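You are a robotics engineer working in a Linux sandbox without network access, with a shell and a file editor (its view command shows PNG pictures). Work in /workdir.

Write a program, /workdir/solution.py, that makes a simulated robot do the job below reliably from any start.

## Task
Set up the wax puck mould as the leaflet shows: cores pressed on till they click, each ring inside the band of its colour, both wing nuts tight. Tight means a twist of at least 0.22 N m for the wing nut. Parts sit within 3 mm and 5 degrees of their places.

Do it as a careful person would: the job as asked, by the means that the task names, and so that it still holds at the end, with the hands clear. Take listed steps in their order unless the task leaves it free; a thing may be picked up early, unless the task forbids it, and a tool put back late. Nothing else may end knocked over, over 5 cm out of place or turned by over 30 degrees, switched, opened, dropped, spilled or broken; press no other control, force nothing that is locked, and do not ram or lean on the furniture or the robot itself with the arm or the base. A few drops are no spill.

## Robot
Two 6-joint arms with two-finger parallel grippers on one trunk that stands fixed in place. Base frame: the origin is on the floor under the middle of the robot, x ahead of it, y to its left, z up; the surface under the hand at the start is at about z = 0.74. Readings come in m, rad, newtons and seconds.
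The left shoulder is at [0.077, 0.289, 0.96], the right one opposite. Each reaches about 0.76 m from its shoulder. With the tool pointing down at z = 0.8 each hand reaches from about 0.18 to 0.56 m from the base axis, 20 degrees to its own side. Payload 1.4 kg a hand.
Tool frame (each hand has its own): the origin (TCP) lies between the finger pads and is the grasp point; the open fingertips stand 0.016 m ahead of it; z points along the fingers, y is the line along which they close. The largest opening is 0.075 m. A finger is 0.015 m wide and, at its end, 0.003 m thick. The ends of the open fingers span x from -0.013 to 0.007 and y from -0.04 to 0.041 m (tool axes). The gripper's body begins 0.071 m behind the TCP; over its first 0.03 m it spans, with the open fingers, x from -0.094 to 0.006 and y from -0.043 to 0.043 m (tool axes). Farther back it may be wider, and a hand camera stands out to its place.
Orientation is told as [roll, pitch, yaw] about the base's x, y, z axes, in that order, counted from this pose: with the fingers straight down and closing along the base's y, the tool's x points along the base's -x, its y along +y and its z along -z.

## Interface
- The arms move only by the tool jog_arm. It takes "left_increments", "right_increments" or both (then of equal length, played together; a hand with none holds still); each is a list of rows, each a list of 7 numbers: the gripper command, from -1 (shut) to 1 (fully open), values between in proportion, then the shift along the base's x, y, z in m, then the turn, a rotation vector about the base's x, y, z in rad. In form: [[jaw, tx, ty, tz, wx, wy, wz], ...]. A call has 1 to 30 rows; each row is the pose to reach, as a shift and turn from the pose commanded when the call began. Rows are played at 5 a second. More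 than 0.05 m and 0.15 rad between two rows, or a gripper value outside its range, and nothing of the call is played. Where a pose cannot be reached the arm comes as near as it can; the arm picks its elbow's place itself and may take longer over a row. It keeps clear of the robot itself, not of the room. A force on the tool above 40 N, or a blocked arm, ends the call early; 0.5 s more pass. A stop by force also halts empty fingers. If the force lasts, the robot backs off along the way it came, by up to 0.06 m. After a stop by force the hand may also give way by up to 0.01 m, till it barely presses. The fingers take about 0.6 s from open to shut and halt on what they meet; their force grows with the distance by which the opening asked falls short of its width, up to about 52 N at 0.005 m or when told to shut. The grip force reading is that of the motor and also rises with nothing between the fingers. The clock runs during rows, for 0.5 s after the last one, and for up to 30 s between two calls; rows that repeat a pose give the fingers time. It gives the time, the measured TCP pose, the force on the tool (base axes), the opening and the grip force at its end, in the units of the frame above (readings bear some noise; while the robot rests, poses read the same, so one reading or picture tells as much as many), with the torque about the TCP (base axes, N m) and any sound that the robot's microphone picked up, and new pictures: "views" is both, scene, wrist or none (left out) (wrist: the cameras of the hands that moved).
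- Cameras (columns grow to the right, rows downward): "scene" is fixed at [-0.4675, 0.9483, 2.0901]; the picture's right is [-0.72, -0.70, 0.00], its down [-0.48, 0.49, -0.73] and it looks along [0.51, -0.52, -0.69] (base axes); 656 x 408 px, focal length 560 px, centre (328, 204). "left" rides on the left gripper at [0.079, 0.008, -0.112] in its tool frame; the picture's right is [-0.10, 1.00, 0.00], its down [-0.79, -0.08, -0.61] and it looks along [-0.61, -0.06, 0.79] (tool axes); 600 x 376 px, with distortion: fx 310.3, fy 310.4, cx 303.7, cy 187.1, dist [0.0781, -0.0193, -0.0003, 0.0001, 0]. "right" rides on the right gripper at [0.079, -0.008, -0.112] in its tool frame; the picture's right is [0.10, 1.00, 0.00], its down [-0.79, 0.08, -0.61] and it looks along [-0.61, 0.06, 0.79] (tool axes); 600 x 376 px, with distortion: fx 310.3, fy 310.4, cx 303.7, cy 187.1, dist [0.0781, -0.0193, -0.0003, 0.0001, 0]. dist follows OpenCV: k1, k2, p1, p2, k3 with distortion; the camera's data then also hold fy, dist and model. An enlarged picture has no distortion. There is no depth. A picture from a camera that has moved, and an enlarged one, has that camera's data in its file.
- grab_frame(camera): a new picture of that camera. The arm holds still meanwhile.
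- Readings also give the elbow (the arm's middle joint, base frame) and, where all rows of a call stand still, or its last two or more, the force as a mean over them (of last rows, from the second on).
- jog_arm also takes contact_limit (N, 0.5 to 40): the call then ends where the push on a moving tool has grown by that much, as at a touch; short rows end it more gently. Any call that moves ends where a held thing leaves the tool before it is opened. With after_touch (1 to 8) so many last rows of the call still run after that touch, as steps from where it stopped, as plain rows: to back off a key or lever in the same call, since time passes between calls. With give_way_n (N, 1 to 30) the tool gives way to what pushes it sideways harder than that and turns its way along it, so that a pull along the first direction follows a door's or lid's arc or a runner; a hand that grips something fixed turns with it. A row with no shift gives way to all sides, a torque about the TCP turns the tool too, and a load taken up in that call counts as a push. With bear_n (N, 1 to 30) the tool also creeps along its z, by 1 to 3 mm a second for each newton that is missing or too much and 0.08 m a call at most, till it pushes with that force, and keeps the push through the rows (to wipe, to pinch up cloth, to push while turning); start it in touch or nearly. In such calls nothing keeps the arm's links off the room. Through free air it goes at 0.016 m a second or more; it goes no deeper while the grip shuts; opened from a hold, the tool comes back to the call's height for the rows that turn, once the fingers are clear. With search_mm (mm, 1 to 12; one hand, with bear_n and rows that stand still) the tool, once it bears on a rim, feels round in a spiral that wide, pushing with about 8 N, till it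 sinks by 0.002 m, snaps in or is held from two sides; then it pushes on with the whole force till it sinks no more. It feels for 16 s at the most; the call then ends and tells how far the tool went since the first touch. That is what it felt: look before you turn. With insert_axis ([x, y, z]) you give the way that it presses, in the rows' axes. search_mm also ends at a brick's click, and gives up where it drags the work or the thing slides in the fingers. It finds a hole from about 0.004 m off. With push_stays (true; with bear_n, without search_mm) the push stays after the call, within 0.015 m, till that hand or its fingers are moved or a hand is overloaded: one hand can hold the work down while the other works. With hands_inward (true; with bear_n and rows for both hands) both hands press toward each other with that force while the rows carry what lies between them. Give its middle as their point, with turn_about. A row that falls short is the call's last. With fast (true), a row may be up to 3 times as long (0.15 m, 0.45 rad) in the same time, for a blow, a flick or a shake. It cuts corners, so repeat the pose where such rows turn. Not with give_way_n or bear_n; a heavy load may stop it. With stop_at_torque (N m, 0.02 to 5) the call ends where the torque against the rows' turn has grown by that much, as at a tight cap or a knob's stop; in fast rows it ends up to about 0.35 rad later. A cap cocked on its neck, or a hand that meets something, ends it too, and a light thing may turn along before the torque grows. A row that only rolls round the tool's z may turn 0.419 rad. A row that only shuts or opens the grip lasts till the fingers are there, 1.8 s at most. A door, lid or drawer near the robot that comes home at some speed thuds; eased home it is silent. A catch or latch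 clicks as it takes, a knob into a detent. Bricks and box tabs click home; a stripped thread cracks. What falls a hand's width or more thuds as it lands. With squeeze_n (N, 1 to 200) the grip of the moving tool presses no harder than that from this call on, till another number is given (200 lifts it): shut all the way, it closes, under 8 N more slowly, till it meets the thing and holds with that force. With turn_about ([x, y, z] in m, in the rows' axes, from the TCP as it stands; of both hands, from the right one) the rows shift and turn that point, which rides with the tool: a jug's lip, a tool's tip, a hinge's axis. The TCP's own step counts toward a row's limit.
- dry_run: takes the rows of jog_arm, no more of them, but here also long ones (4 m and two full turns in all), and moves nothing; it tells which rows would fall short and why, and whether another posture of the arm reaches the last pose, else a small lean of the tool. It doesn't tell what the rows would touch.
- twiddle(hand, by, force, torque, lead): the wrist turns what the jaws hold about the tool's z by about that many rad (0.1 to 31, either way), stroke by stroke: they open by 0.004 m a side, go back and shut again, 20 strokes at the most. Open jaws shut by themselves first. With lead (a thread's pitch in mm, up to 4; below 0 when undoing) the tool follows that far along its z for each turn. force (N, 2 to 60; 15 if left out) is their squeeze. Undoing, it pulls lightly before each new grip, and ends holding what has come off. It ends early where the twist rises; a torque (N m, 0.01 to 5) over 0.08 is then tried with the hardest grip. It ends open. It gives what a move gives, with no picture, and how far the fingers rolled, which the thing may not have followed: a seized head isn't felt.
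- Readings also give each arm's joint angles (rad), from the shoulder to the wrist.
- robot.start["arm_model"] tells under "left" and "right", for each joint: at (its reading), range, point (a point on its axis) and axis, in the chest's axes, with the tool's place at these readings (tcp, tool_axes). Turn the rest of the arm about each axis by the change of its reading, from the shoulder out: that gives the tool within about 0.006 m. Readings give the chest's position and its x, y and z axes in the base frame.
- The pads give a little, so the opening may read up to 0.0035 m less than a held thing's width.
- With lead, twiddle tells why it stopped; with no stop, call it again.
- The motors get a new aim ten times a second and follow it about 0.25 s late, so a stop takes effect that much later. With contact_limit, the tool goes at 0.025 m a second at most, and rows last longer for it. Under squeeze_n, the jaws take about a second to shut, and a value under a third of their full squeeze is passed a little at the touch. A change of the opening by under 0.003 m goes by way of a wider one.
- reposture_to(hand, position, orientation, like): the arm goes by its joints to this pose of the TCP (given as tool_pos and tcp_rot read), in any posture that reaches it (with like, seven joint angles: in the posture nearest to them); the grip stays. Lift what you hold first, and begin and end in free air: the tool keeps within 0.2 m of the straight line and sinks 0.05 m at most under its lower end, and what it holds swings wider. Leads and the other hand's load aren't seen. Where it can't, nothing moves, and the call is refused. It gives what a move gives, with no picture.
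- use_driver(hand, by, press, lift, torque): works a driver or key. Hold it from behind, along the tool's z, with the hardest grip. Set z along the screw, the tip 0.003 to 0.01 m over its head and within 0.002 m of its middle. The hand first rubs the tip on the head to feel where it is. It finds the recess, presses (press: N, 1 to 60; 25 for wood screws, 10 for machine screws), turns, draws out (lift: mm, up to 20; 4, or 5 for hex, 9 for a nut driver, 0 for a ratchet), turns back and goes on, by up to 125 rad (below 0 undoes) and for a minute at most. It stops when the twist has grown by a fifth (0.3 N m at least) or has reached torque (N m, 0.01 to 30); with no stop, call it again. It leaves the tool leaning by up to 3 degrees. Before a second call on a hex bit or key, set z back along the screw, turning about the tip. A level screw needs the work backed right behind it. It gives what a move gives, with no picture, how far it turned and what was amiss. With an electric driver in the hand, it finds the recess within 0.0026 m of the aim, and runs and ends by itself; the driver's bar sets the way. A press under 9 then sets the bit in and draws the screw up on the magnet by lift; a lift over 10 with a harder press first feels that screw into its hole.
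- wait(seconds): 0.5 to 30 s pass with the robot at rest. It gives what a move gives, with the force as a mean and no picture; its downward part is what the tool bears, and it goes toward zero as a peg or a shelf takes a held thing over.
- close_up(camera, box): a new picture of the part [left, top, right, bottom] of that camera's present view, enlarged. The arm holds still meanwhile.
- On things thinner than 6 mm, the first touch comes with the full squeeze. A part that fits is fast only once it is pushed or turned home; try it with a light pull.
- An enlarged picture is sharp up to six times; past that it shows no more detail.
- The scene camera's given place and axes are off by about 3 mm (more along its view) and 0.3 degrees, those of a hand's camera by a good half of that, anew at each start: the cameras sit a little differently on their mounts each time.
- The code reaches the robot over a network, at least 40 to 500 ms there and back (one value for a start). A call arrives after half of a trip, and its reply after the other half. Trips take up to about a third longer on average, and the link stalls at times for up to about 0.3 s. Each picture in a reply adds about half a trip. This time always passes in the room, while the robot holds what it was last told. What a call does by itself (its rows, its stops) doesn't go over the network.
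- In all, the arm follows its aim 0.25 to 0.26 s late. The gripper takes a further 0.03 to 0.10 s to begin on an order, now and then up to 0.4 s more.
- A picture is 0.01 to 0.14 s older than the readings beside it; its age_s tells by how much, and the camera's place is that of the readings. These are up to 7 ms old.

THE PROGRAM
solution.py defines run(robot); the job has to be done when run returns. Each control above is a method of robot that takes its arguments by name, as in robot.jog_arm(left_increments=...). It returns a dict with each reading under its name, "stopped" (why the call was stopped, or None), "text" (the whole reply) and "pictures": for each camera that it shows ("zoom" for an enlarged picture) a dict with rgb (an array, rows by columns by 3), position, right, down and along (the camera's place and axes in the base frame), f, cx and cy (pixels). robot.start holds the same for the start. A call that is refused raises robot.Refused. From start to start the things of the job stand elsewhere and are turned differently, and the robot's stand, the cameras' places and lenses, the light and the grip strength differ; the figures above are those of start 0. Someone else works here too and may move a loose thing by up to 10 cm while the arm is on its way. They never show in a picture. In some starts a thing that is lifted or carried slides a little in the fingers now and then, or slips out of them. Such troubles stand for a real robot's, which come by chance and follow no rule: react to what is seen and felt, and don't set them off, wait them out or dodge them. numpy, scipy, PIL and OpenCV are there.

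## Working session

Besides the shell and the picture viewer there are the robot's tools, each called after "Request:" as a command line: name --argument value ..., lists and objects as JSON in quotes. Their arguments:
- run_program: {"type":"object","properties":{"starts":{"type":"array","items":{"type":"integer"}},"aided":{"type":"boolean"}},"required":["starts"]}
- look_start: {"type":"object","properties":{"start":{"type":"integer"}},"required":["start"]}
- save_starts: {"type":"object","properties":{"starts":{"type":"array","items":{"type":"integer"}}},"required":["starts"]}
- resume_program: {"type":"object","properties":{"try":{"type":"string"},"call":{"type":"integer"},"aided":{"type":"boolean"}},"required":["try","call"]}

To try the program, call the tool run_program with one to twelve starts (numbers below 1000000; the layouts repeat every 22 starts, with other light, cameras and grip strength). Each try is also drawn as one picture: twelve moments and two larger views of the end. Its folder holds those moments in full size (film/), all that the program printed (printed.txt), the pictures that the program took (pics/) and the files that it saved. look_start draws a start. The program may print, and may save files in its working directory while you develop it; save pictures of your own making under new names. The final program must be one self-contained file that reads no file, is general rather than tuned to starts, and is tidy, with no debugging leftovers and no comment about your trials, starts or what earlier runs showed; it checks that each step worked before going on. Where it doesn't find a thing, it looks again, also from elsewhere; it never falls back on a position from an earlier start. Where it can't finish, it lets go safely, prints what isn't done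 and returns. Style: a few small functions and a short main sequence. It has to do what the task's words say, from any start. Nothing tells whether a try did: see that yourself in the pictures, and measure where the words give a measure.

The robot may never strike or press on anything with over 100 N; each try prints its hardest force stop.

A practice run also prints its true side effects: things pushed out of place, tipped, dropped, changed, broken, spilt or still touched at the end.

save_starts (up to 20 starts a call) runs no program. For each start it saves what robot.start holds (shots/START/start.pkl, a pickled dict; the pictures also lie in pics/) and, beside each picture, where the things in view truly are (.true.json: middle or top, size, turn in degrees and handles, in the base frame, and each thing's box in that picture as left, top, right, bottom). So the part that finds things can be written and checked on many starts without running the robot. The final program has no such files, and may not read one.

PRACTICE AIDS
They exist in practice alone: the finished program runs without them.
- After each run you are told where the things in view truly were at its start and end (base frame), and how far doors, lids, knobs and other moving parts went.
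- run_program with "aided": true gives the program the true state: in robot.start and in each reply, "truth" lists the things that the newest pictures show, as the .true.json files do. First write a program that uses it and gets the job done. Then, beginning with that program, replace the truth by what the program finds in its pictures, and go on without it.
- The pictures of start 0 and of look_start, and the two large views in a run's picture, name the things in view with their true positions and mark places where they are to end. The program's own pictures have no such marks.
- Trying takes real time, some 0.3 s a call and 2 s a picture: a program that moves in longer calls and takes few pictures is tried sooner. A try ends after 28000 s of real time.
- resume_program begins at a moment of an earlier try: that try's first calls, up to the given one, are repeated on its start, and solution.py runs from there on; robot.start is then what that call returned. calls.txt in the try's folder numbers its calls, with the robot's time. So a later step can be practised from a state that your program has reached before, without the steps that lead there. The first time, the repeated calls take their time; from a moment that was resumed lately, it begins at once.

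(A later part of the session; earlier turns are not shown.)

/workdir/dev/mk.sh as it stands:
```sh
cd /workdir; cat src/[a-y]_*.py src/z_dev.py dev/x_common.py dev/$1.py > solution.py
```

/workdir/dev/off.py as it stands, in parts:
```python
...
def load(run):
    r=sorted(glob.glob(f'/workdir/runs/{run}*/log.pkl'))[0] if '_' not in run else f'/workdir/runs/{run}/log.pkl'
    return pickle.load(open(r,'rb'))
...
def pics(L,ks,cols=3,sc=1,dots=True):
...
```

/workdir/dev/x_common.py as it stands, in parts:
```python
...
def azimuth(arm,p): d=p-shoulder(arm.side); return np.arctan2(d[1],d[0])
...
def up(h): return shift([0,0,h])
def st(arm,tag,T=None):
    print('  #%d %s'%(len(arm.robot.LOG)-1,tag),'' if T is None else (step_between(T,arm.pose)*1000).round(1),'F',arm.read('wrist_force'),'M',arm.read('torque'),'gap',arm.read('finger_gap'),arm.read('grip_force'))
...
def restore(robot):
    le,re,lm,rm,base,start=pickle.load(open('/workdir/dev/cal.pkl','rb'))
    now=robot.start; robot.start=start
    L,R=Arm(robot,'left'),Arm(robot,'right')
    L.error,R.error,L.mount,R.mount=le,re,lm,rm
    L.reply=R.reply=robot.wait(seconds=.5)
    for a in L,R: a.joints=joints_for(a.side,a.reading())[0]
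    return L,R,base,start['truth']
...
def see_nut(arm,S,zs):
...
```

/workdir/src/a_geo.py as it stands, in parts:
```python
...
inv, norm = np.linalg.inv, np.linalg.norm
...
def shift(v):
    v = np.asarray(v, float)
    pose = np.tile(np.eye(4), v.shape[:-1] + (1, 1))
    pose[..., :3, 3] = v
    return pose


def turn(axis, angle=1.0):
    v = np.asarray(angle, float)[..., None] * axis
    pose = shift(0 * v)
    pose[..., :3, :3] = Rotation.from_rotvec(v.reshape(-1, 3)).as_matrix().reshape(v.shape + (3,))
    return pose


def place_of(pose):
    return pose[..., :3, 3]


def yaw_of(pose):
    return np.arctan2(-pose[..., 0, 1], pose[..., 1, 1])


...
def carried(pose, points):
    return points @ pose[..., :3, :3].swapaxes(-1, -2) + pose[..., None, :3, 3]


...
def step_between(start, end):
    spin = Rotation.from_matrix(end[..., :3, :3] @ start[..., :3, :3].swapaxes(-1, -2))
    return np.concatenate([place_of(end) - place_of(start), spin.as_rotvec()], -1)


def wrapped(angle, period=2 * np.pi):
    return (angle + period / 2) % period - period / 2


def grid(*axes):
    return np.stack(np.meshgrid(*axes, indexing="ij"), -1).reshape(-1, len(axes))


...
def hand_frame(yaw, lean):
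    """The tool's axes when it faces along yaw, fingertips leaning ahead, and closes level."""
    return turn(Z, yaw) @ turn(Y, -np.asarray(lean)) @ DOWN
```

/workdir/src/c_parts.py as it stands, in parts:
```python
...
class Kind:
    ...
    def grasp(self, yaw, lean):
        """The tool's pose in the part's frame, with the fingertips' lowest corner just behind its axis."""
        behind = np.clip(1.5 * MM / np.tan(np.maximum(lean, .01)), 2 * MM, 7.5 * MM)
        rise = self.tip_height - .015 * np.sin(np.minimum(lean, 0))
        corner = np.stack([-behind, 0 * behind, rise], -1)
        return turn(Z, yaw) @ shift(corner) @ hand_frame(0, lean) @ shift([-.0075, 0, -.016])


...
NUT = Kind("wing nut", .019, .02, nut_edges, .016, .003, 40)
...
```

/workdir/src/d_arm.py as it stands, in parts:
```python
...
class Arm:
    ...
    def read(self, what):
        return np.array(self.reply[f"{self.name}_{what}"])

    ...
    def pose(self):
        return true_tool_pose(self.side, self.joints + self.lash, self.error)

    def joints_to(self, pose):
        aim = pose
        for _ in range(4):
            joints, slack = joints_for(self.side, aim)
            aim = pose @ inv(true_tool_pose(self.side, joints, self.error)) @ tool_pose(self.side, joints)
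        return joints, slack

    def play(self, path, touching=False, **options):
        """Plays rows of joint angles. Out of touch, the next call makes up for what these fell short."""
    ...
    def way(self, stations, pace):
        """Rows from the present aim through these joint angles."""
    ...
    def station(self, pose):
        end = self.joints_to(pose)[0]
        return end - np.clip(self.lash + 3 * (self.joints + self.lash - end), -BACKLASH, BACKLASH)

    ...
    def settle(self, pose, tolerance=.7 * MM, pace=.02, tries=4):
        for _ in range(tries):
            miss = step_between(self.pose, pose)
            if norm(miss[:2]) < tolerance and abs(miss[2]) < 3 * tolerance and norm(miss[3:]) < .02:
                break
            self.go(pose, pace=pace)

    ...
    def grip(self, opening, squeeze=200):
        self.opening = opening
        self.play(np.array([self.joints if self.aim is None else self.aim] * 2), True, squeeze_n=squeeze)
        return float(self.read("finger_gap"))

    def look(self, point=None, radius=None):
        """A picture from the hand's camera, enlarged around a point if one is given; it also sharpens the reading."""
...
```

Request:
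resume_program --try "016_start21" --call 255 --aided true

```text
start 21: the program ran to its end; ended at 490 s after 146 calls; force stops 0; side effects: none; picture: runs/019_start21/film.png
truly, at the start (base frame, m): mould base middle [0.458, -0.043, 0.773], turned -90.0 degrees; stamp disc middle [0.334, 0.361, 0.762], turned -67.0 degrees; mould ring middle [0.622, 0.09, 0.755], turned 97.0 degrees; stamp disc middle [0.36, 0.3, 0.762], turned -67.0 degrees; mould ring middle [0.644, 0.243, 0.755], turned 49.0 degrees; stamp disc middle [0.386, 0.239, 0.762], turned -67.0 degrees; mould ring middle [0.545, 0.261, 0.755], turned 28.0 degrees; stamp disc middle [0.412, 0.179, 0.762], turned -67.0 degrees; mould ring middle [0.531, 0.162, 0.755], turned -17.0 degrees; clamp plate middle [0.632, -0.297, 0.756], turned -86.0 degrees; thick washer middle [0.278, -0.258, 0.742], turned -147.0 degrees; thick washer middle [0.66, -0.095, 0.742], turned -41.0 degrees; mould core middle [0.402, -0.479, 0.76], turned 59.0 degrees; mould core middle [0.581, 0.018, 0.76], turned -170.0 degrees; mould core middle [0.587, -0.118, 0.76], turned -109.0 degrees; mould core middle [0.489, -0.481, 0.76], turned -177.0 degrees
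truly, at the end (base frame, m): mould base middle [0.458, -0.043, 0.773], turned -90.0 degrees; stamp disc middle [0.334, 0.361, 0.762], turned -67.0 degrees; mould ring middle [0.622, 0.09, 0.755], turned 97.0 degrees; stamp disc middle [0.36, 0.3, 0.762], turned -67.0 degrees; mould ring middle [0.644, 0.243, 0.755], turned 49.0 degrees; stamp disc middle [0.386, 0.239, 0.762], turned -67.0 degrees; mould ring middle [0.545, 0.261, 0.755], turned 28.0 degrees; stamp disc middle [0.425, 0.117, 0.744], turned -64.0 degrees; mould ring middle [0.531, 0.162, 0.755], turned -17.0 degrees; clamp plate middle [0.457, -0.045, 0.801], turned -90.0 degrees; thick washer middle [0.459, -0.142, 0.792], turned -137.0 degrees; thick washer middle [0.66, -0.095, 0.742], turned -41.0 degrees; mould core middle [0.402, -0.479, 0.76], turned 59.0 degrees; mould core middle [0.581, 0.018, 0.76], turned -170.0 degrees; mould core middle [0.587, -0.118, 0.76], turned -109.0 degrees; mould core middle [0.489, -0.481, 0.76], turned -177.0 degrees
t 0.05 [ 0.2  0.2 -1.3 -0.6  0.3  0.7] F [ 0.3 -0.5  0.2] M [-0.05  0.2   0.  ] gap 0.0147 54.8
  #121 tight 0.10 [ 0.1 -0.  -1.4 -1.6 -0.4  2.9] F [-0.1 -1.1 -0.3] M [0.04 0.05 0.03] gap 0.0147 55.0
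  #122 tight 0.15 [ 0.3  0.4 -1.1  0.8 -3.9  3.3] F [0.3 0.  1.2] M [-0.04  0.21  0.04] gap 0.0147 55.0
  #123 tight 0.20 [-0.2  0.4 -1.2 -1.8 -0.5  1.1] F [-1.3 -1.2  0.4] M [ 0.16 -0.05  0.01] gap 0.0147 55.5
  #124 tight 0.25 [-0.2  0.7 -1.3 -0.9 -2.3  5.8] F [-0.7 -0.3 -0.1] M [-0.01  0.04  0.06] gap 0.0147 55.0
  #125 tight 0.30 [-0.1  0.6 -1.1 -0.3 -6.  10.1] F [ 1.5 -0.1  0.9] M [-0.03  0.24  0.04] gap 0.0147 54.7
  #126 tight 0.35 [-0.3  0.6 -1.1 -4.5 -1.4  7.9] F [-0.4 -0.6  0.1] M [ 0.12 -0.06  0.03] gap 0.0147 55.5
  #127 tight 0.40 [ 0.2  1.4 -0.9 -6.7 -0.1  4.8] F [1.5 0.4 2. ] M [0.04 0.01 0.07] gap 0.0147 55.2
  #128 tight 0.45 [-0.1 -0.2 -1.6 -5.9  1.2  4.8] F [-1.3 -2.   0.5] M [-0.07 -0.08  0.08] gap 0.0147 54.5
  #129 tight 0.50 [-0.   0.2 -1.5 -5.4 -0.8  7.8] F [-0.8 -0.7  0. ] M [-0.05 -0.04  0.  ] gap 0.0147 54.7
  #130 tight 0.55 [-0.  -0.1 -1.5 -4.4 -2.4  3.8] F [-2.2 -0.7 -0.4] M [-0.04 -0.04  0.02] gap 0.0147 55.1
  #131 tight 0.60 [ 0.1  0.3 -1.3 -3.8 -6.4 13.8] F [ 0.8  0.4 -0.3] M [-0.02  0.16  0.03] gap 0.0147 54.4
  #132 tight 0.65 [ 0.3 -0.  -0.8 -6.9  1.5  7.6] F [ 0.9  0.8 -0.1] M [-0.01 -0.05  0.04] gap 0.0147 55.5
  #133 tight 0.70 [-0.  -0.  -1.  -9.3 -1.6  8.6] F [-0.1 -1.1  0.1] M [-0.06  0.18  0.02] gap 0.0147 55.1
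  #134 tight 0.75 [-0.  -0.2 -1.  -8.1 -0.1  6.6] F [-0.7 -0.2 -0.5] M [-0.11 -0.07  0.06] gap 0.0147 54.9
  #135 tight 0.80 [-0.  -0.1 -1.  -8.3  0.4  9.6] F [-1.4  0.3  0.2] M [-0.02 -0.06  0.02] gap 0.0147 54.6
  #136 tight 0.85 [ 0.1 -0.1 -0.9 -7.   1.  11.6] F [0.1 0.5 0.2] M [-0.05  0.    0.04] gap 0.0147 54.9
  #137 tight 0.90 [-0.1 -0.1 -1.2 -5.9 -0.2  8.7] F [-0.4  0.2  1.6] M [-0.12  0.17 -0.03] gap 0.0147 55.1
  #138 tight 0.95 [-0.  -0.2 -1.2 -6.1  1.2 12.6] F [-0.6 -0.2  0.5] M [-0.04  0.03  0.02] gap 0.0147 54.8
  #139 tight 1.00 [-0.  -0.5 -1.2 -5.9  0.7 10.6] F [-0.4 -0.8 -0.5] M [-0.07 -0.05  0.01] gap 0.0147 54.8
  #140 tight 1.05 [ 0.2  0.  -1.1 -5.4 -3.3 13.7] F [ 0.4  0.7 -0.4] M [-0.04  0.21  0.04] gap 0.0147 55.3
  #141 tight 1.10 [ 0.  -0.4 -1.4 -1.6 -2.4  5.8] F [-1.1  0.5 -0.4] M [-0.04  0.02  0.09] gap 0.0147 54.9
  #142 tight 1.15 [ 0.4 -0.3 -1.2 -2.4 -0.3  5.8] F [-0.6  0.   1.1] M [-0.08 -0.04  0.03] gap 0.0147 55.0
  #146 nut 0.78 [-0.4325  1.0667  5.9503] yaw 52.585509007634684
```

```bash
cd /workdir; grep -v "see \|inhand" runs/019_start21/printed.txt | cut -c1-150 | head -50
```

```text
  #7 touch [-0.2 -0.  -0.7 -1.3  1.4 -0.6] F [-1.  -0.3  3. ] M [-0.06 -0.02  0.01] gap 0.0362 0.1
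  #8 touch [-0.2  0.  -0.5 -1.   1.1 -1. ] F [-1.  -0.3  3. ] M [-0.06 -0.02  0.01] gap 0.0362 0.1
  #9 closed [ 0.2 -0.5 -0.7 -3.1 -1.   3.2] F [ 0.6 -0.1  3.2] M [-0.06  0.02  0.  ] gap 0.021 26.6
  #11 lifted [-1.3 -0.6 -2.5 -5.3  8.2  1.7] F [ 0.3 -0.2 -2.1] M [ 0.01  0.03 -0.02] gap 0.021 26.2
  plate 0.8 [ 1.8 -0.6 -1.2 -5.6 -2.1  2.7]
  stud 0.9154929577464789 [ 0.7  0.6 -0.  -0.   0.1 -0. ]
  #16 hover [-1.5  0.8 54.2 12.7  1.1 -2.3] F [-2.6 -1.2 -0.2] M [-0.03 -0.01  0.05] gap 0.021 26.6
  #18 hover [ 0.9  0.6 22.5  2.5  0.1  1.2] F [0.8 0.5 0.2] M [-0.05  0.   -0.02] gap 0.021 26.5
  peck 0 [0. 0. 0.] [-1.  -1.1 -6.9 -5.9  5.8  0.2] [-0.2 -0.2  0.3]
  #21 press 1.5 [ 0.2 -0.6  0.4 -6.4  3.9  0.8] F [-0.5  0.6  3.7] M [ 0.    0.   -0.01] gap 0.021 26.3
  #32 touch [ 2.   1.1  2.8  1.  -3.2  5.8] F [ 0.8  0.8 -0.4] M [-0.01 -0.01 -0.01] gap 0.0302 0.0
  #33 touch [ 1.9  0.3  2.6  1.  -3.2 20.5] F [ 0.8  0.8 -0.4] M [-0.01 -0.01 -0.01] gap 0.0302 0.0
  #34 closed [ 1.7  1.3  2.3 -3.8 -2.7 20.3] F [-0.1  0.   0.6] M [ 0.03 -0.02 -0.03] gap 0.0145 32.5
  #36 lifted [-0.7  1.2 -1.9 -2.9  4.1  6.5] F [ 0.4  0.8 -0.6] M [ 0.    0.02 -0.04] gap 0.0145 32.7
  plate 0.73 [ 1.9 -2.  -1.1 -3.8 -0.9  0.9]
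  stud 0.7746478873239436 [ 0.3  1.2  0.1 -0.1  0.   0. ]
  #41 hover [-2.5  0.2 38.7  6.1  1.  -4. ] F [-0.4  0.2 -0.3] M [0. 0. 0.] gap 0.0145 32.9
  #43 hover [ 0.6 -0.2  5.8 -3.7  0.5  3.1] F [ 0.6  0.3 -0.1] M [-0.02  0.05  0.01] gap 0.0145 33.0
  peck 0 [0. 0. 0.] [-1.1 -0.7 -0.7 -0.7  2.1  0.6] [-0.7 -0.6  2.8]
  peck 1 [-0.  0.  0.] [ 0.5  0.1 -0.6  3.2 -1.8 -0.1] [0.3 0.8 3. ]
  peck 2 [ 0.  -0.5  0. ] [ 1.3 -0.1 -0.5  3.5 -4.8 -1.1] [ 1.1 -0.5  4.2]
  peck 3 [0.4 0.6 0. ] [ 1.1  0.3 -0.6  2.9 -4.1  0.1] [0.1 0.1 2.7]
  peck 4 [-0.9 -0.2  0. ] [-0.3 -0.4 -5.2  6.1 -5.1 -2.1] [ 1.1  0.9 -1. ]
  #54 turn 0.0 [-0.1  0.3 -5.3  5.1 -2.4 -0.6] F [-0.5 -0.2  1.6] M [ 0.04 -0.08 -0.03] gap 0.0145 32.5
  #55 turn 0.2 [-0.3  0.7 -5.3  4.3 -1.6  8.9] F [-0.2 -0.5  2.8] M [ 0.04 -0.05  0.04] gap 0.0145 33.1
  #56 pull [-0.1  0.8 -4.8  5.4 -3.3  5.5] F [ 0.   0.2 -0.9] M [0.01 0.01 0.05] gap 0.0145 33.0
  #57 turn 0.5 [ 0.4 -0.7 -5.4  9.6 -4.1  6.9] F [-0.3  0.   2.4] M [-0.1  -0.06  0.02] gap 0.0145 32.7
  #58 pull [ 0.5  0.4 -4.4  7.8 -4.6  9.2] F [1.4 1.6 0.2] M [0.09 0.01 0.02] gap 0.0145 32.3
  #59 turn 0.8 [-0.   0.5 -5.3  8.5 -5.1  8.6] F [-0.4  0.3  2.4] M [ 0.05 -0.09  0.09] gap 0.0145 32.3
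  #60 pull [ 0.2  0.6 -4.9  8.6 -5.1  5.5] F [-0.4  0.9 -1.9] M [ 0.04 -0.01 -0.02] gap 0.0145 32.7
  #65 nut 0.73 [0.1447 0.5311 7.2925] yaw 178.36027788625967
  #67 crank [-16.   -7.4  -6.6 -22.2  49.    1.3] F [-3.8 -2.8  2. ] M [ 0.04 -0.02  0.  ] gap 0.0001 42.7
  #68 nut 0.68 [0.0779 2.052  6.2565] yaw 97.37950599788428
  #69 crank [-8.7 -4.1 -3.9 -6.  20.  -2.1] F [-3.5 -1.   2.2] M [ 0.03 -0.04  0.03] gap 0.0001 42.4
  #70 nut 0.7 [-0.1708  1.0258  6.5321] yaw 60.52381057908556
  #71 crank [-15.8 -18.   -2.1 -60.7  46.6 -19.3] F [-5.8 -4.1  6.9] M [-0.01 -0.03  0.01] gap 0.0001 42.1
  #72 nut 0.29 [-1.4049  0.5284 -2.936 ] yaw 78.07446326276738
  #73 crank [-17.3 -18.4   6.7 -60.7  54.1 -17.8] F [-6.1 -5.3  8.5] M [ 0.03 -0.04  0.02] gap 0.0001 42.2
  #74 nut 0.22 [1.4461 1.1492 0.139 ] yaw 4.3895619638547885
  #75 crank [-17.6 -18.6   3.4 -60.7  54.1 -17.8] F [-7.5 -3.9  8.2] M [ 0.01 -0.04 -0.01] gap 0.0001 41.6
  #76 nut 0.25 [ 1.6208  1.0186 -0.0839] yaw 3.626173711123954
  #77 crank [-18.5 -19.1   3.3 -64.9  58.9 -19.4] F [-7.6 -4.7  9. ] M [-0.02 -0.07 -0.02] gap 0.0001 42.2
  #78 nut 0.27 [0.9677 0.4344 0.7253] yaw 3.4051594024337817
  #81 nut 0.81 [1.1503 0.7954 5.4247] yaw 3.102954543470247
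  #87 closed [-0.5  0.  -1.7 -1.6  2.7  0.2] F [0.4 0.1 0.1] M [-0.06  0.02  0.02] gap 0.0145 55.0
  #88 tight 0.05 [-0.8  0.5 -1.7 -4.2  1.2 13.3] F [ 0.7 -0.6 -0.6] M [0.07 0.13 0.03] gap 0.0145 54.8
  #89 tight 0.10 [-0.3 -0.4 -1.4 -4.3  1.3 16.3] F [-0.3  0.3 -0.3] M [ 0.06 -0.17  0.05] gap 0.0145 55.5
  #90 tight 0.15 [-0.5 -0.3 -1.2 -3.5 -0.2 12.3] F [ 0.  -0.5 -1.1] M [0.02 0.06 0.02] gap 0.0145 54.8
  #91 tight 0.20 [-0.2 -0.9 -1.3 -3.5 -0.5 11.3] F [ 1.5  1.  -0.1] M [-0.09  0.01  0.02] gap 0.0145 55.2
  #92 tight 0.25 [-0.5 -0.2 -1.4 -6.4  0.9 19.4] F [ 1.1 -0.5 -0.2] M [0.21 0.02 0.03] gap 0.0145 55.3
```

```bash
cd /workdir/dev; grep "nut 0" ../runs/019_start21/printed.txt | tail -5; cat > t.py <<'E'
from off import *
L=load('019'); pics(L,[65,68,70,72,74,146],sc=.7)
E
python3 t.py
```

```text
  #78 nut 0.27 [0.9677 0.4344 0.7253] yaw 3.4051594024337817
  #81 nut 0.81 [1.1503 0.7954 5.4247] yaw 3.102954543470247
  #114 nut 0.85 [ 0.5046 -0.6321  6.5732] yaw 118.80601887213376
  #116 nut 0.85 [-1.4226  0.4754  5.6828] yaw 119.06907864596688
  #146 nut 0.78 [-0.4325  1.0667  5.9503] yaw 52.585509007634684
```

View /tmp/a.png

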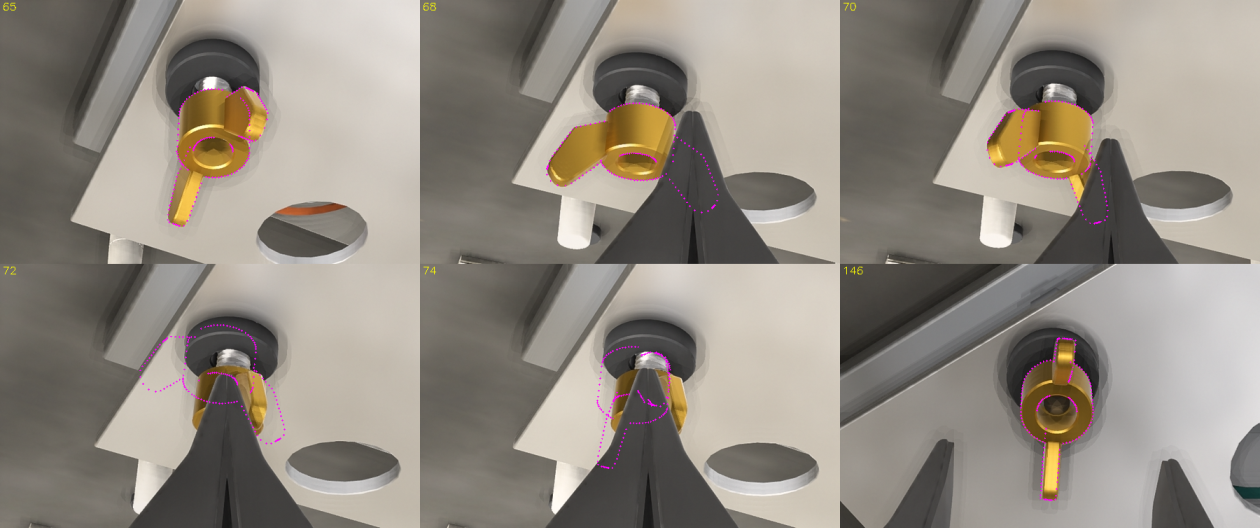

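```bash
cd /workdir && cat > dev/e15.py <<'E'
def go(robot):
    L,R,base,T0=restore(robot)
    S=base@shift([.098,0,.041]); az=azimuth(R,place_of(S))
    def G(N,phi,h=0):
        lean=.42+.2*np.cos(phi)
        return shift(place_of(N)+Z*(.0075+h))@hand_frame(az,lean)@turn(Z,-phi)@shift([0,0,.002-.016])
    R.opening=.028; R.go(G(S,0,.04)); N=see_nut(R,S,np.arange(-.002,.01,.001))
    for k in range(15):
        w=wrapped(yaw_of(N)-az-.35,np.pi)+.35
        R.go(G(N,w,.02),pace=.04)
        N=see_nut(R,shift((place_of(N)-place_of(S))*[1,1,0])@S,np.arange(-.002,.01,.001)); w+=wrapped(yaw_of(N)-az-w,np.pi)
        R.go(G(N,w,.008),G(N,w),pace=.006); st(R,'down %.2f'%w,G(N,w)); R.grip(0,15); R.look(place_of(N)+.01*Z,.03); st(R,'closed',G(N,w))
        end=-1.65; R.play(R.way([R.joints_to(G(N,a))[0] for a in np.linspace(w,end,9)[1:]],.03),True,stop_at_torque=.3); R.look(place_of(N)+.01*Z,.03); st(R,'turned',G(N,end))
        stop=R.aim is None
        R.aim=None; R.grip(.028); R.go(up(.02)@R.pose,pace=.01)
        if stop: break
        N=shift(place_of(N))@turn(Z,az+end)
    N=see_nut(R,shift((place_of(N)-place_of(S))*[1,1,0])@S,np.arange(-.002,.01,.001))
    for rep in range(2):
        y=az+wrapped(yaw_of(N)-az-.4,np.pi)+.4
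        R.go(up(.03)@shift(place_of(N))@NUT.grasp(y,0))
        N=see_nut(R,S,np.arange(-.002,.01,.001)); y=y+wrapped(yaw_of(N)-y,np.pi)
        G=lambda a:shift(place_of(N))@NUT.grasp(y-a,0)
        R.go(G(0),pace=.01); R.settle(G(0)); R.grip(0); st(R,'closed',G(0))
        for a in np.arange(.03,.7,.03):
            R.play(R.way([R.station(G(a))],.01),True); st(R,'tight %.2f'%a,G(a))
            if abs(R.read('torque')[2])>(.6,1.5)[rep] or R.reply['stopped']: break
        R.go(R.pose); R.grip(.04); R.go(up(.04)@R.pose); N=see_nut(R,S,np.arange(-.002,.01,.001))
E
sh dev/mk.sh e15; sed -n 315,320p runs/019_start21/calls.txt | cut -c1-100
```

```text
315 363.3 s jog_arm
316 364.2 s jog_arm
317 365.5 s jog_arm
318 367.2 s jog_arm
319 368.9 s jog_arm
320 369.0 s close_up
```

Request:
resume_program --try "019_start21" --call 318 --aided true

```text
start 21: the program ran to its end; ended at 454 s after 77 calls; force stops 0; side effects: none; picture: runs/020_start21/film.png
truly, at the start (base frame, m): mould base middle [0.458, -0.043, 0.773], turned -90.0 degrees; stamp disc middle [0.334, 0.361, 0.762], turned -67.0 degrees; mould ring middle [0.622, 0.09, 0.755], turned 97.0 degrees; stamp disc middle [0.36, 0.3, 0.762], turned -67.0 degrees; mould ring middle [0.644, 0.243, 0.755], turned 49.0 degrees; stamp disc middle [0.386, 0.239, 0.762], turned -67.0 degrees; mould ring middle [0.545, 0.261, 0.755], turned 28.0 degrees; stamp disc middle [0.412, 0.179, 0.762], turned -67.0 degrees; mould ring middle [0.531, 0.162, 0.755], turned -17.0 degrees; clamp plate middle [0.632, -0.297, 0.756], turned -86.0 degrees; thick washer middle [0.278, -0.258, 0.742], turned -147.0 degrees; thick washer middle [0.66, -0.095, 0.742], turned -41.0 degrees; mould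 core middle [0.402, -0.479, 0.76], turned 59.0 degrees; mould core middle [0.581, 0.018, 0.76], turned -170.0 degrees; mould core middle [0.587, -0.118, 0.76], turned -109.0 degrees; mould core middle [0.489, -0.481, 0.76], turned -177.0 degrees
truly, at the end (base frame, m): mould base middle [0.458, -0.043, 0.773], turned -90.0 degrees; mould ring middle [0.622, 0.09, 0.755], turned 97.0 degrees; mould ring middle [0.644, 0.243, 0.755], turned 49.0 degrees; stamp disc middle [0.386, 0.239, 0.762], turned -67.0 degrees; mould ring middle [0.545, 0.261, 0.755], turned 28.0 degrees; stamp disc middle [0.425, 0.117, 0.744], turned -64.0 degrees; mould ring middle [0.531, 0.162, 0.755], turned -17.0 degrees; clamp plate middle [0.457, -0.045, 0.801], turned -90.0 degrees; thick washer middle [0.459, -0.142, 0.792], turned -137.0 degrees; thick washer middle [0.66, -0.095, 0.742], turned -41.0 degrees; mould core middle [0.402, -0.479, 0.76], turned 59.0 degrees; mould core middle [0.581, 0.018, 0.76], turned -170.0 degrees; mould core middle [0.587, -0.118, 0.76], turned -109.0 degrees; mould core middle [0.489, -0.481, 0.76], turned -177.0 degrees; wing nut middle [0.298, -0.116, 0.75], turned 15.0 degrees; wing nut middle [0.458, -0.141, 0.812], turned 92.0 degrees
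  ] gap 0.0146 55.7
  #51 tight 0.03 [ 0.4  0.  -0.4 -1.5  2.5  4.6] F [-0.7  0.   0.1] M [ 0.04 -0.1   0.01] gap 0.0146 54.8
  #52 tight 0.06 [ 0.5  0.4 -0.3 -1.6  3.3  5.2] F [-0.4  1.1  0.8] M [ 0.11 -0.09 -0.03] gap 0.0146 55.6
  #53 tight 0.09 [ 0.4  0.3 -0.1 -1.8  5.1  9.5] F [-0.3 -0.8  0.2] M [-0.07 -0.01  0.06] gap 0.0146 54.9
  #54 tight 0.12 [ 0.5  0.4 -0.2 -0.4  5.5  7. ] F [-0.4 -0.3  0.9] M [-0.03 -0.02  0.02] gap 0.0146 55.2
  #55 tight 0.15 [ 0.5  0.3 -0.2  2.4  1.  13.6] F [0.3 0.4 0.5] M [-0.13  0.18  0.05] gap 0.0146 55.6
  #56 tight 0.18 [ 0.6  0.4 -0.2  0.8  1.8  8.1] F [ 0.2  0.1 -1.1] M [-0.01  0.    0.02] gap 0.0146 54.9
  #57 tight 0.21 [ 0.4  0.2 -0.3  1.   1.7 13.1] F [ 0.3 -0.8 -0.5] M [-0.11  0.04  0.01] gap 0.0146 54.6
  #58 tight 0.24 [ 0.4  0.2 -0.1  0.   4.1 10.5] F [ 1.6  1.6 -0.1] M [ 0.01 -0.01  0.06] gap 0.0146 55.2
  #59 tight 0.27 [ 0.2  0.4 -0.3  2.   2.6 12.1] F [-0.1  0.1  0. ] M [-0.01  0.02  0.03] gap 0.0146 54.9
  #60 tight 0.30 [ 0.5  0.3 -0.2 -1.   5.3  3. ] F [0.2 0.3 0.4] M [ 0.07 -0.14 -0.06] gap 0.0146 55.3
  #61 tight 0.33 [ 0.2  0.2 -0.3 -0.9  5.2 11.7] F [0.1 0.1 0.6] M [-0.01 -0.01  0.04] gap 0.0146 55.2
  #62 tight 0.36 [ 0.2  0.3 -0.4 -0.1  3.3 11.1] F [-0.8 -0.2  0. ] M [-0.04  0.01  0.03] gap 0.0146 54.6
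  #63 tight 0.39 [ 0.1  0.5 -0.5 -0.   3.1  5.8] F [-0.6 -1.  -0.9] M [-0.02  0.01  0.06] gap 0.0146 54.6
  #64 tight 0.42 [ 0.3  0.6 -0.1 -0.5  3.   8.3] F [ 0.1 -1.   0.2] M [-0.01  0.   -0.01] gap 0.0146 55.0
  #65 tight 0.45 [ 0.1  0.6 -0.4 -1.9  4.7 10.3] F [-0.3 -1.1 -0.6] M [ 0.06 -0.04  0.  ] gap 0.0146 54.7
  #66 tight 0.48 [ 0.1  0.6 -0.5 -1.1  2.9  9.2] F [-0.3 -1.3 -0.2] M [0.06 0.   0.02] gap 0.0146 55.0
  #67 tight 0.51 [ 0.1  0.6 -0.3 -1.   2.  14.2] F [ 0.2 -1.1 -0.6] M [-0.02  0.02  0.04] gap 0.0146 55.0
  #68 tight 0.54 [-0.   0.7 -0.3 -0.2 -1.8 17.7] F [ 0.5 -0.2  0.4] M [-0.04  0.19  0.01] gap 0.0146 55.4
  #69 tight 0.57 [-0.   0.8 -0.4 -0.8 -3.8 15.2] F [ 0.6 -0.4  0.4] M [0.02 0.04 0.02] gap 0.0146 55.2
  #70 tight 0.60 [ 0.1  0.5 -0.5 -1.9 -1.7  6.1] F [-1.5 -1.1  0.3] M [0.   0.08 0.05] gap 0.0146 54.8
  #71 tight 0.63 [-0.   0.8 -0.2 -0.5 -3.6 10.2] F [-0.4 -0.7 -0.4] M [-0.03  0.05  0.02] gap 0.0146 54.9
  #72 tight 0.66 [ 0.3  0.3 -0.2 -1.6 -1.5 10.1] F [ 0.7  0.  -0.3] M [0.   0.02 0.06] gap 0.0146 54.4
  #73 tight 0.69 [ 0.1  0.1 -0.6  0.1  0.8 12.2] F [ 0.1 -0.5 -1.1] M [-0.05 -0.01  0.01] gap 0.0146 55.4
  #77 nut 0.87 [ 0.1763 -0.9832  6.0155] yaw 91.84885394501211
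```

```bash
cd /workdir; grep -v "see \|inhand" runs/020_start21/printed.txt | cut -c1-130 | head -56
```

```text
  #3 nut 0.73 [ 1.9208 -0.8056  5.6626] yaw 178.35941489226218
  #5 nut 0.81 [-0.853  -0.2128  6.4663] yaw 178.37617810331963
  #6 down -0.41 [-0.4 -0.5  2.3  2.4 -5.7 -1.1] F [-0.5 -0.2  0.6] M [0.01 0.01 0.  ] gap 0.028 0.1
  #8 closed [-0.6 -0.8  1.8  2.3 -4.7 -1.8] F [-0.5 -0.8  0. ] M [-0.04 -0.01  0.  ] gap 0.0154 13.3
  #9 stopped: stopped in row 16 (right hand): the held thing left the tool; the commanded pose is now the measured one
  #10 turned [ -0.5  -4.8   6.3 -39.4 -45.9 133.3] F [-0.2  0.3  0.4] M [-0.01  0.01 -0.01] gap 0.0003 42.6
  #13 nut 0.88 [ 0.4606 -1.3509  5.5907] yaw 168.21007160253592
  #15 nut 0.83 [ 1.8529 -1.3172  5.8426] yaw 168.77132224282306
  #17 closed [ 0.3  0.  -1.1 -1.8 -0.2  1.5] F [ 0.6 -0.6  0.7] M [0.   0.   0.02] gap 0.0146 54.8
  #18 tight 0.03 [ 0.1  0.5 -1.1 -1.4 -4.7 13.5] F [ 2.2 -0.1  0.6] M [-0.09  0.19  0.03] gap 0.0146 55.1
  #19 tight 0.06 [-0.4  0.9 -1.2 -2.9 -6.9  8.5] F [-0.7 -0.4  0.5] M [-0.12  0.09  0.06] gap 0.0146 55.3
  #20 tight 0.09 [ 0.6 -0.5 -1.1 -2.3 -4.2 13.5] F [-0.5 -0.5  0.6] M [ 0.03 -0.15  0.  ] gap 0.0146 55.1
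  #21 tight 0.12 [ 0.7 -1.  -0.9 -2.2 -4.6 12.5] F [ 0.8 -1.1  0.7] M [ 0.06 -0.14  0.06] gap 0.0146 55.1
  #22 tight 0.15 [ 0.3 -0.3 -1.1 -3.9 -7.3  9.3] F [ 0.8 -0.2  0.6] M [0.03 0.03 0.05] gap 0.0146 55.0
  #23 tight 0.18 [ 0.5 -0.8 -1.2 -4.7 -5.5 14.5] F [-0.9 -0.5  0. ] M [ 0.05 -0.11  0.  ] gap 0.0146 54.5
  #24 tight 0.21 [ 0.5 -0.2 -1.1 -5.6 -4.5 15.5] F [ 1.2 -0.7  2.8] M [ 0.2  -0.22  0.06] gap 0.0146 54.9
  #25 tight 0.24 [ 0.4 -0.7 -1.  -6.6 -1.2 14.5] F [-0.4 -1.8 -0.6] M [ 0.15 -0.22  0.01] gap 0.0146 55.4
  #26 tight 0.27 [ 0.1  0.1 -1.1 -4.6 -8.   8.5] F [-0.9 -2.  -1.2] M [ 0.02 -0.04  0.02] gap 0.0146 54.9
  #27 tight 0.30 [ 0.3 -0.6 -1.1 -6.4 -6.3 14.5] F [-0.4 -0.1  1.4] M [ 0.06 -0.14  0.06] gap 0.0146 54.7
  #28 tight 0.33 [ 0.1 -0.9 -1.2 -8.9 -1.9 18.5] F [-0.3  0.  -0.6] M [ 0.04 -0.09  0.02] gap 0.0146 54.9
  #29 tight 0.36 [ 0.3 -1.  -1.2 -8.4 -1.7  9.5] F [ 0.1 -0.9  0.5] M [ 0.09 -0.22  0.05] gap 0.0146 54.8
  #30 tight 0.39 [-0.4 -0.8 -1.3 -8.9 -3.1  8.5] F [-1.7 -0.4 -0.8] M [ 0.1  -0.13  0.02] gap 0.0146 55.0
  #31 tight 0.42 [-0.3 -0.6 -1.4 -8.2 -5.7  8.5] F [-2.3 -1.   0.3] M [ 0.03 -0.03  0.06] gap 0.0146 54.4
  #32 tight 0.45 [ 0.1 -1.3 -1.3 -8.8 -2.1 15.5] F [-1.9  0.5 -0.1] M [ 0.1  -0.2   0.03] gap 0.0146 54.5
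  #33 tight 0.48 [ 0.1 -0.6 -1.  -8.1 -3.9 16.5] F [ 2.5 -0.6  1.4] M [ 0.05 -0.08  0.06] gap 0.0146 54.9
  #34 tight 0.51 [-0.3 -0.2 -1.7 -8.8 -1.5 13.5] F [ 0.4 -1.   2.1] M [ 0.18 -0.12  0.1 ] gap 0.0146 54.7
  #35 tight 0.54 [-0.8 -0.1 -1.6 -9.3 -1.8  8.4] F [-1.7 -1.7 -0.4] M [ 0.08 -0.04  0.07] gap 0.0146 55.0
  #36 tight 0.57 [-0.5 -0.3 -1.6 -9.8 -3.  13.4] F [-1.3 -1.1  0.1] M [ 0.09 -0.09 -0.01] gap 0.0146 55.3
  #37 tight 0.60 [ -0.3  -0.6  -1.6 -10.3  -1.2  13.4] F [-0.2 -0.6  0.2] M [ 0.12 -0.19  0.02] gap 0.0146 55.4
  #38 tight 0.63 [ -0.5  -0.5  -1.7 -10.6  -0.3  14.4] F [-0.2 -1.1  2.1] M [ 0.06 -0.22  0.06] gap 0.0146 54.8
  #39 tight 0.66 [-0.1 -1.4 -1.4 -8.5 -5.6 13.4] F [ 0.3 -0.5 -0.1] M [ 0.02 -0.01  0.02] gap 0.0146 55.1
  #40 tight 0.69 [ -0.1  -1.5  -1.2 -10.8  -3.3  13.3] F [ 0.7 -1.1  0.1] M [ 0.04 -0.03  0.06] gap 0.0146 54.4
  #44 nut 0.79 [ 1.4765 -2.2297  6.3574] yaw 130.91507814693193
  #46 nut 0.87 [-0.0975 -1.6833  5.8504] yaw 130.68951466431696
  #50 closed [ 0.2  0.3 -0.3  1.5 -2.4 -0.3] F [-0.5 -0.6 -0.3] M [-0.03  0.03  0.  ] gap 0.0146 55.7
  #51 tight 0.03 [ 0.4  0.  -0.4 -1.5  2.5  4.6] F [-0.7  0.   0.1] M [ 0.04 -0.1   0.01] gap 0.0146 54.8
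  #52 tight 0.06 [ 0.5  0.4 -0.3 -1.6  3.3  5.2] F [-0.4  1.1  0.8] M [ 0.11 -0.09 -0.03] gap 0.0146 55.6
  #53 tight 0.09 [ 0.4  0.3 -0.1 -1.8  5.1  9.5] F [-0.3 -0.8  0.2] M [-0.07 -0.01  0.06] gap 0.0146 54.9
  #54 tight 0.12 [ 0.5  0.4 -0.2 -0.4  5.5  7. ] F [-0.4 -0.3  0.9] M [-0.03 -0.02  0.02] gap 0.0146 55.2
  #55 tight 0.15 [ 0.5  0.3 -0.2  2.4  1.  13.6] F [0.3 0.4 0.5] M [-0.13  0.18  0.05] gap 0.0146 55.6
  #56 tight 0.18 [ 0.6  0.4 -0.2  0.8  1.8  8.1] F [ 0.2  0.1 -1.1] M [-0.01  0.    0.02] gap 0.0146 54.9
  #57 tight 0.21 [ 0.4  0.2 -0.3  1.   1.7 13.1] F [ 0.3 -0.8 -0.5] M [-0.11  0.04  0.01] gap 0.0146 54.6
  #58 tight 0.24 [ 0.4  0.2 -0.1  0.   4.1 10.5] F [ 1.6  1.6 -0.1] M [ 0.01 -0.01  0.06] gap 0.0146 55.2
  #59 tight 0.27 [ 0.2  0.4 -0.3  2.   2.6 12.1] F [-0.1  0.1  0. ] M [-0.01  0.02  0.03] gap 0.0146 54.9
  #60 tight 0.30 [ 0.5  0.3 -0.2 -1.   5.3  3. ] F [0.2 0.3 0.4] M [ 0.07 -0.14 -0.06] gap 0.0146 55.3
  #61 tight 0.33 [ 0.2  0.2 -0.3 -0.9  5.2 11.7] F [0.1 0.1 0.6] M [-0.01 -0.01  0.04] gap 0.0146 55.2
  #62 tight 0.36 [ 0.2  0.3 -0.4 -0.1  3.3 11.1] F [-0.8 -0.2  0. ] M [-0.04  0.01  0.03] gap 0.0146 54.6
  #63 tight 0.39 [ 0.1  0.5 -0.5 -0.   3.1  5.8] F [-0.6 -1.  -0.9] M [-0.02  0.01  0.06] gap 0.0146 54.6
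  #64 tight 0.42 [ 0.3  0.6 -0.1 -0.5  3.   8.3] F [ 0.1 -1.   0.2] M [-0.01  0.   -0.01] gap 0.0146 55.0
  #65 tight 0.45 [ 0.1  0.6 -0.4 -1.9  4.7 10.3] F [-0.3 -1.1 -0.6] M [ 0.06 -0.04  0.  ] gap 0.0146 54.7
  #66 tight 0.48 [ 0.1  0.6 -0.5 -1.1  2.9  9.2] F [-0.3 -1.3 -0.2] M [0.06 0.   0.02] gap 0.0146 55.0
  #67 tight 0.51 [ 0.1  0.6 -0.3 -1.   2.  14.2] F [ 0.2 -1.1 -0.6] M [-0.02  0.02  0.04] gap 0.0146 55.0
  #68 tight 0.54 [-0.   0.7 -0.3 -0.2 -1.8 17.7] F [ 0.5 -0.2  0.4] M [-0.04  0.19  0.01] gap 0.0146 55.4
  #69 tight 0.57 [-0.   0.8 -0.4 -0.8 -3.8 15.2] F [ 0.6 -0.4  0.4] M [0.02 0.04 0.02] gap 0.0146 55.2
  #70 tight 0.60 [ 0.1  0.5 -0.5 -1.9 -1.7  6.1] F [-1.5 -1.1  0.3] M [0.   0.08 0.05] gap 0.0146 54.8
  #71 tight 0.63 [-0.   0.8 -0.2 -0.5 -3.6 10.2] F [-0.4 -0.7 -0.4] M [-0.03  0.05  0.02] gap 0.0146 54.9
```

```bash
cd /workdir/dev; cat > t.py <<'E'
from off import *
L=load('020'); pics(L,[5,8,10],sc=.7)
E
python3 t.py
```

```text
(no output)
```

View /tmp/a.png

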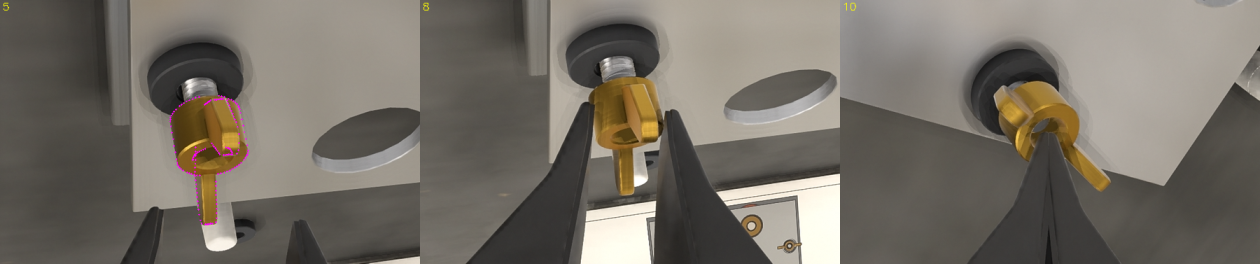

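```bash
cd /workdir && cat > dev/e15.py <<'E'
def go(robot):
    L,R,base,T0=restore(robot)
    S=base@shift([.098,0,.041]); az=azimuth(R,place_of(S))
    def G(N,phi,h=0):
        F=hand_frame(az,.42+.2*np.cos(phi))@turn(Z,-phi)
        T=shift(place_of(N)+Z*.006)@F@shift([np.clip(F[2,0]*.01,-.003,.003),0,0])
        low=carried(T,grid([-.0075,.0075],[-.0105,.0105],[.016]))[:,2].min()
        return up(h)@T@shift([0,0,(S[2,3]-low)/F[2,2]])
    R.opening=.028; R.go(G(S,0,.04)); N=see_nut(R,S,np.arange(-.002,.01,.001))
    for k in range(16):
        w=wrapped(yaw_of(N)-az-.45,np.pi)+.45
        R.go(G(N,w,.028),pace=.04)
        N=see_nut(R,shift((place_of(N)-place_of(S))*[1,1,0])@S,np.arange(-.002,.01,.001)); w+=wrapped(yaw_of(N)-az-w,np.pi); w=min(w,2)
        R.go(G(N,w,.008),G(N,w,-.001),pace=.008); R.grip(.018); R.look(place_of(N)+.01*Z,.03); st(R,'closed %.2f'%w,G(N,w))
        end=-1.95; R.play(R.way([R.joints_to(G(N,a,-.002))[0] for a in np.linspace(w,end,9)[1:]],.03),True,stop_at_torque=.25); R.look(place_of(N)+.01*Z,.03); st(R,'turned',G(N,end))
        stop=R.aim is None
        R.aim=None; R.opening=.028; R.go(up(.028)@R.pose,pace=.01)
        if stop: break
        N=shift(place_of(N))@turn(Z,az+end+.4)
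    N=see_nut(R,shift((place_of(N)-place_of(S))*[1,1,0])@S,np.arange(-.002,.01,.001))
    if N[2,3]-S[2,3]>.002: return
    for rep in range(2):
        y=az+wrapped(yaw_of(N)-az-.4,np.pi)+.4
        R.go(up(.03)@shift(place_of(N))@NUT.grasp(y,0))
        N=see_nut(R,S,np.arange(-.002,.01,.001)); y=y+wrapped(yaw_of(N)-y,np.pi)
        G=lambda a:shift(place_of(N))@NUT.grasp(y-a,0)
        R.go(G(0),pace=.01); R.settle(G(0)); R.grip(0); st(R,'closed',G(0))
        for a in np.arange(.04,.7,.04):
            R.play(R.way([R.station(G(a))],.01),True); print('tight %.2f'%a,(step_between(G(a),R.pose)[5]*1000).round(),R.read('torque')[2],R.read('finger_gap'))
            if abs(R.read('torque')[2])>(.6,1.5)[rep] or R.reply['stopped']: break
        R.go(R.pose); R.grip(.04); R.go(up(.04)@R.pose); N=see_nut(R,S,np.arange(-.002,.01,.001))
E
sh dev/mk.sh e15
```

```text
(no output)
```

Request:
resume_program --try "019_start21" --call 318 --aided true

```text
start 21: the program ran to its end; ended at 399 s after 20 calls; force stops 1, the hardest at 40 N; side effects: none; picture: runs/021_start21/film.png
truly, at the start (base frame, m): mould base middle [0.458, -0.043, 0.773], turned -90.0 degrees; stamp disc middle [0.334, 0.361, 0.762], turned -67.0 degrees; mould ring middle [0.622, 0.09, 0.755], turned 97.0 degrees; stamp disc middle [0.36, 0.3, 0.762], turned -67.0 degrees; mould ring middle [0.644, 0.243, 0.755], turned 49.0 degrees; stamp disc middle [0.386, 0.239, 0.762], turned -67.0 degrees; mould ring middle [0.545, 0.261, 0.755], turned 28.0 degrees; stamp disc middle [0.412, 0.179, 0.762], turned -67.0 degrees; mould ring middle [0.531, 0.162, 0.755], turned -17.0 degrees; clamp plate middle [0.632, -0.297, 0.756], turned -86.0 degrees; thick washer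 middle [0.278, -0.258, 0.742], turned -147.0 degrees; thick washer middle [0.66, -0.095, 0.742], turned -41.0 degrees; mould core middle [0.402, -0.479, 0.76], turned 59.0 degrees; mould core middle [0.581, 0.018, 0.76], turned -170.0 degrees; mould core middle [0.587, -0.118, 0.76], turned -109.0 degrees; mould core middle [0.489, -0.481, 0.76], turned -177.0 degrees
truly, at the end (base frame, m): mould base middle [0.458, -0.043, 0.773], turned -90.0 degrees; stamp disc middle [0.334, 0.361, 0.762], turned -67.0 degrees; mould ring middle [0.622, 0.09, 0.755], turned 97.0 degrees; stamp disc middle [0.36, 0.3, 0.762], turned -67.0 degrees; mould ring middle [0.644, 0.243, 0.755], turned 49.0 degrees; stamp disc middle [0.386, 0.239, 0.762], turned -67.0 degrees; mould ring middle [0.545, 0.261, 0.755], turned 28.0 degrees; stamp disc middle [0.425, 0.117, 0.744], turned -64.0 degrees; mould ring middle [0.531, 0.162, 0.755], turned -17.0 degrees; clamp plate middle [0.457, -0.045, 0.801], turned -90.0 degrees; thick washer middle [0.458, -0.141, 0.792], turned -147.0 degrees; thick washer middle [0.66, -0.095, 0.742], turned -41.0 degrees; mould core middle [0.402, -0.479, 0.76], turned 59.0 degrees; mould core middle [0.581, 0.018, 0.76], turned -170.0 degrees; mould core middle [0.587, -0.118, 0.76], turned -109.0 degrees; mould core middle [0.489, -0.481, 0.76], turned -177.0 degrees
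  #3 nut 0.72 [ 0.5182 -0.7508  6.4393] yaw 178.48194559285832
  #5 nut 0.82 [ 0.1961 -0.8535  6.575 ] yaw 178.32163183333654
  #8 closed -0.41 [ 0.3 -0.2  0.1  4.2 -4.9  5.5] F [-0.7 -0.1  0.7] M [ 0.   -0.02 -0.02] gap 0.0179 1.2
  #10 turned [ 0.1 -6.3 -1.7 -6.2 -2.3  0.3] F [-2.  -2.5  4.7] M [-0.08  0.04  0.08] gap 0.0181 2.6
  #13 nut 0.83 [-0.9417 -0.4561  5.4094] yaw 103.2952817301722
  #16 closed 1.42 [ -0.7  -1.2  15.  -12.7  -3.3  -4.7] F [-6.3  0.1 11. ] M [0.01 0.12 0.  ] gap 0.0185 1.5
  #17 stopped: stopped in row 10 (right hand): the force on the tool passed its limit at 40 N (the readings are from after the stop); the commanded pose is now the measured one
  #18 turned [   -2.     -0.      0.7 -1051.4  -499.1  2293.1] F [ 1.6  0.8 -0.4] M [-0.02  0.01 -0.03] gap 0.0184 1.5
  #20 nut 0.81 [0.1138 1.7706 5.6516] yaw 66.1938979386819
```

```bash
cd /workdir; grep -v "see \|inhand" runs/021_start21/printed.txt | cut -c1-130 | head -18
```

```text
  #3 nut 0.72 [ 0.5182 -0.7508  6.4393] yaw 178.48194559285832
  #5 nut 0.82 [ 0.1961 -0.8535  6.575 ] yaw 178.32163183333654
  #8 closed -0.41 [ 0.3 -0.2  0.1  4.2 -4.9  5.5] F [-0.7 -0.1  0.7] M [ 0.   -0.02 -0.02] gap 0.0179 1.2
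  #10 turned [ 0.1 -6.3 -1.7 -6.2 -2.3  0.3] F [-2.  -2.5  4.7] M [-0.08  0.04  0.08] gap 0.0181 2.6
  #13 nut 0.83 [-0.9417 -0.4561  5.4094] yaw 103.2952817301722
  #16 closed 1.42 [ -0.7  -1.2  15.  -12.7  -3.3  -4.7] F [-6.3  0.1 11. ] M [0.01 0.12 0.  ] gap 0.0185 1.5
  #17 stopped: stopped in row 10 (right hand): the force on the tool passed its limit at 40 N (the readings are from after the sto
  #18 turned [   -2.     -0.      0.7 -1051.4  -499.1  2293.1] F [ 1.6  0.8 -0.4] M [-0.02  0.01 -0.03] gap 0.0184 1.5
  #20 nut 0.81 [0.1138 1.7706 5.6516] yaw 66.1938979386819
```

```bash
cd /workdir/dev; cat > t.py <<'E'
from off import *
L=load('021'); pics(L,[8,10,13,16,18,20],sc=.7)
E
python3 t.py
```

```text
(no output)
```

View /tmp/a.png

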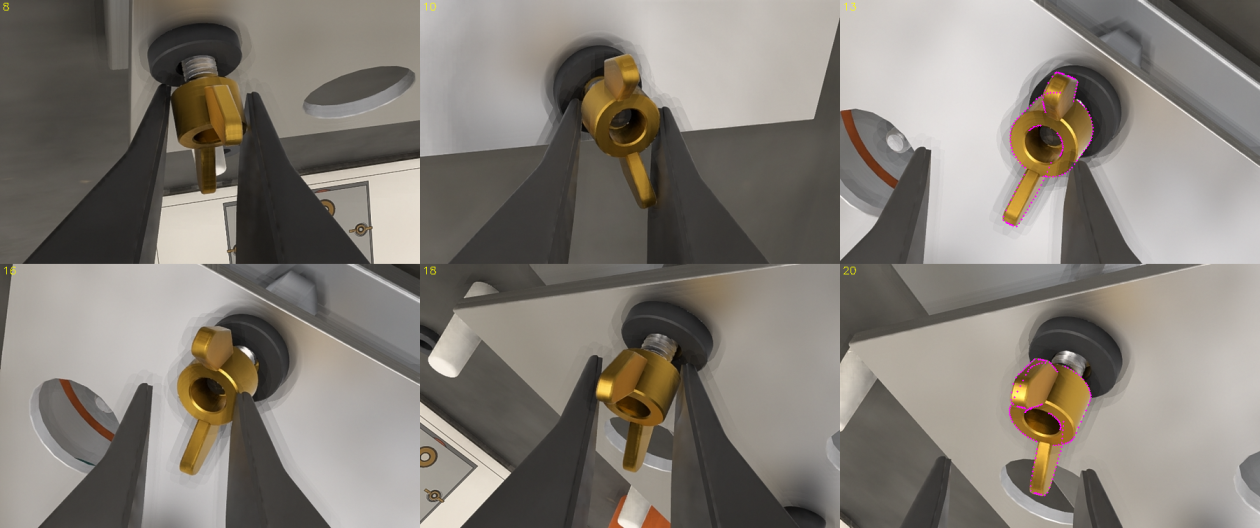

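```bash
cd /workdir && python3 - <<'E'
s=open('dev/e15.py').read()
s=s.replace("return up(h)@T@shift([0,0,(S[2,3]-low)/F[2,2]])","return T@shift([0,0,(max(S[2,3]+.001,N[2,3]-.002)-low)/F[2,2]-h])")
s=s.replace(".42+.2*np.cos","0.33+.2*np.cos").replace("G(N,w,-.001),pace","G(N,w),pace").replace("G(N,a,-.002)","G(N,a,-.001)")
s=s.replace("R.go(up(.028)@R.pose,pace=.01)\n        if stop","R.go(R.pose@up(-.028),pace=.01)\n        if stop")
s=s.replace("        end=-1.95;","        if norm(step_between(R.pose,G(N,w))[:3])>.006: return\n        end=-1.95;")
open('dev/e15.py','w').write(s)
E
sh dev/mk.sh e15
```

```text
(no output)
```

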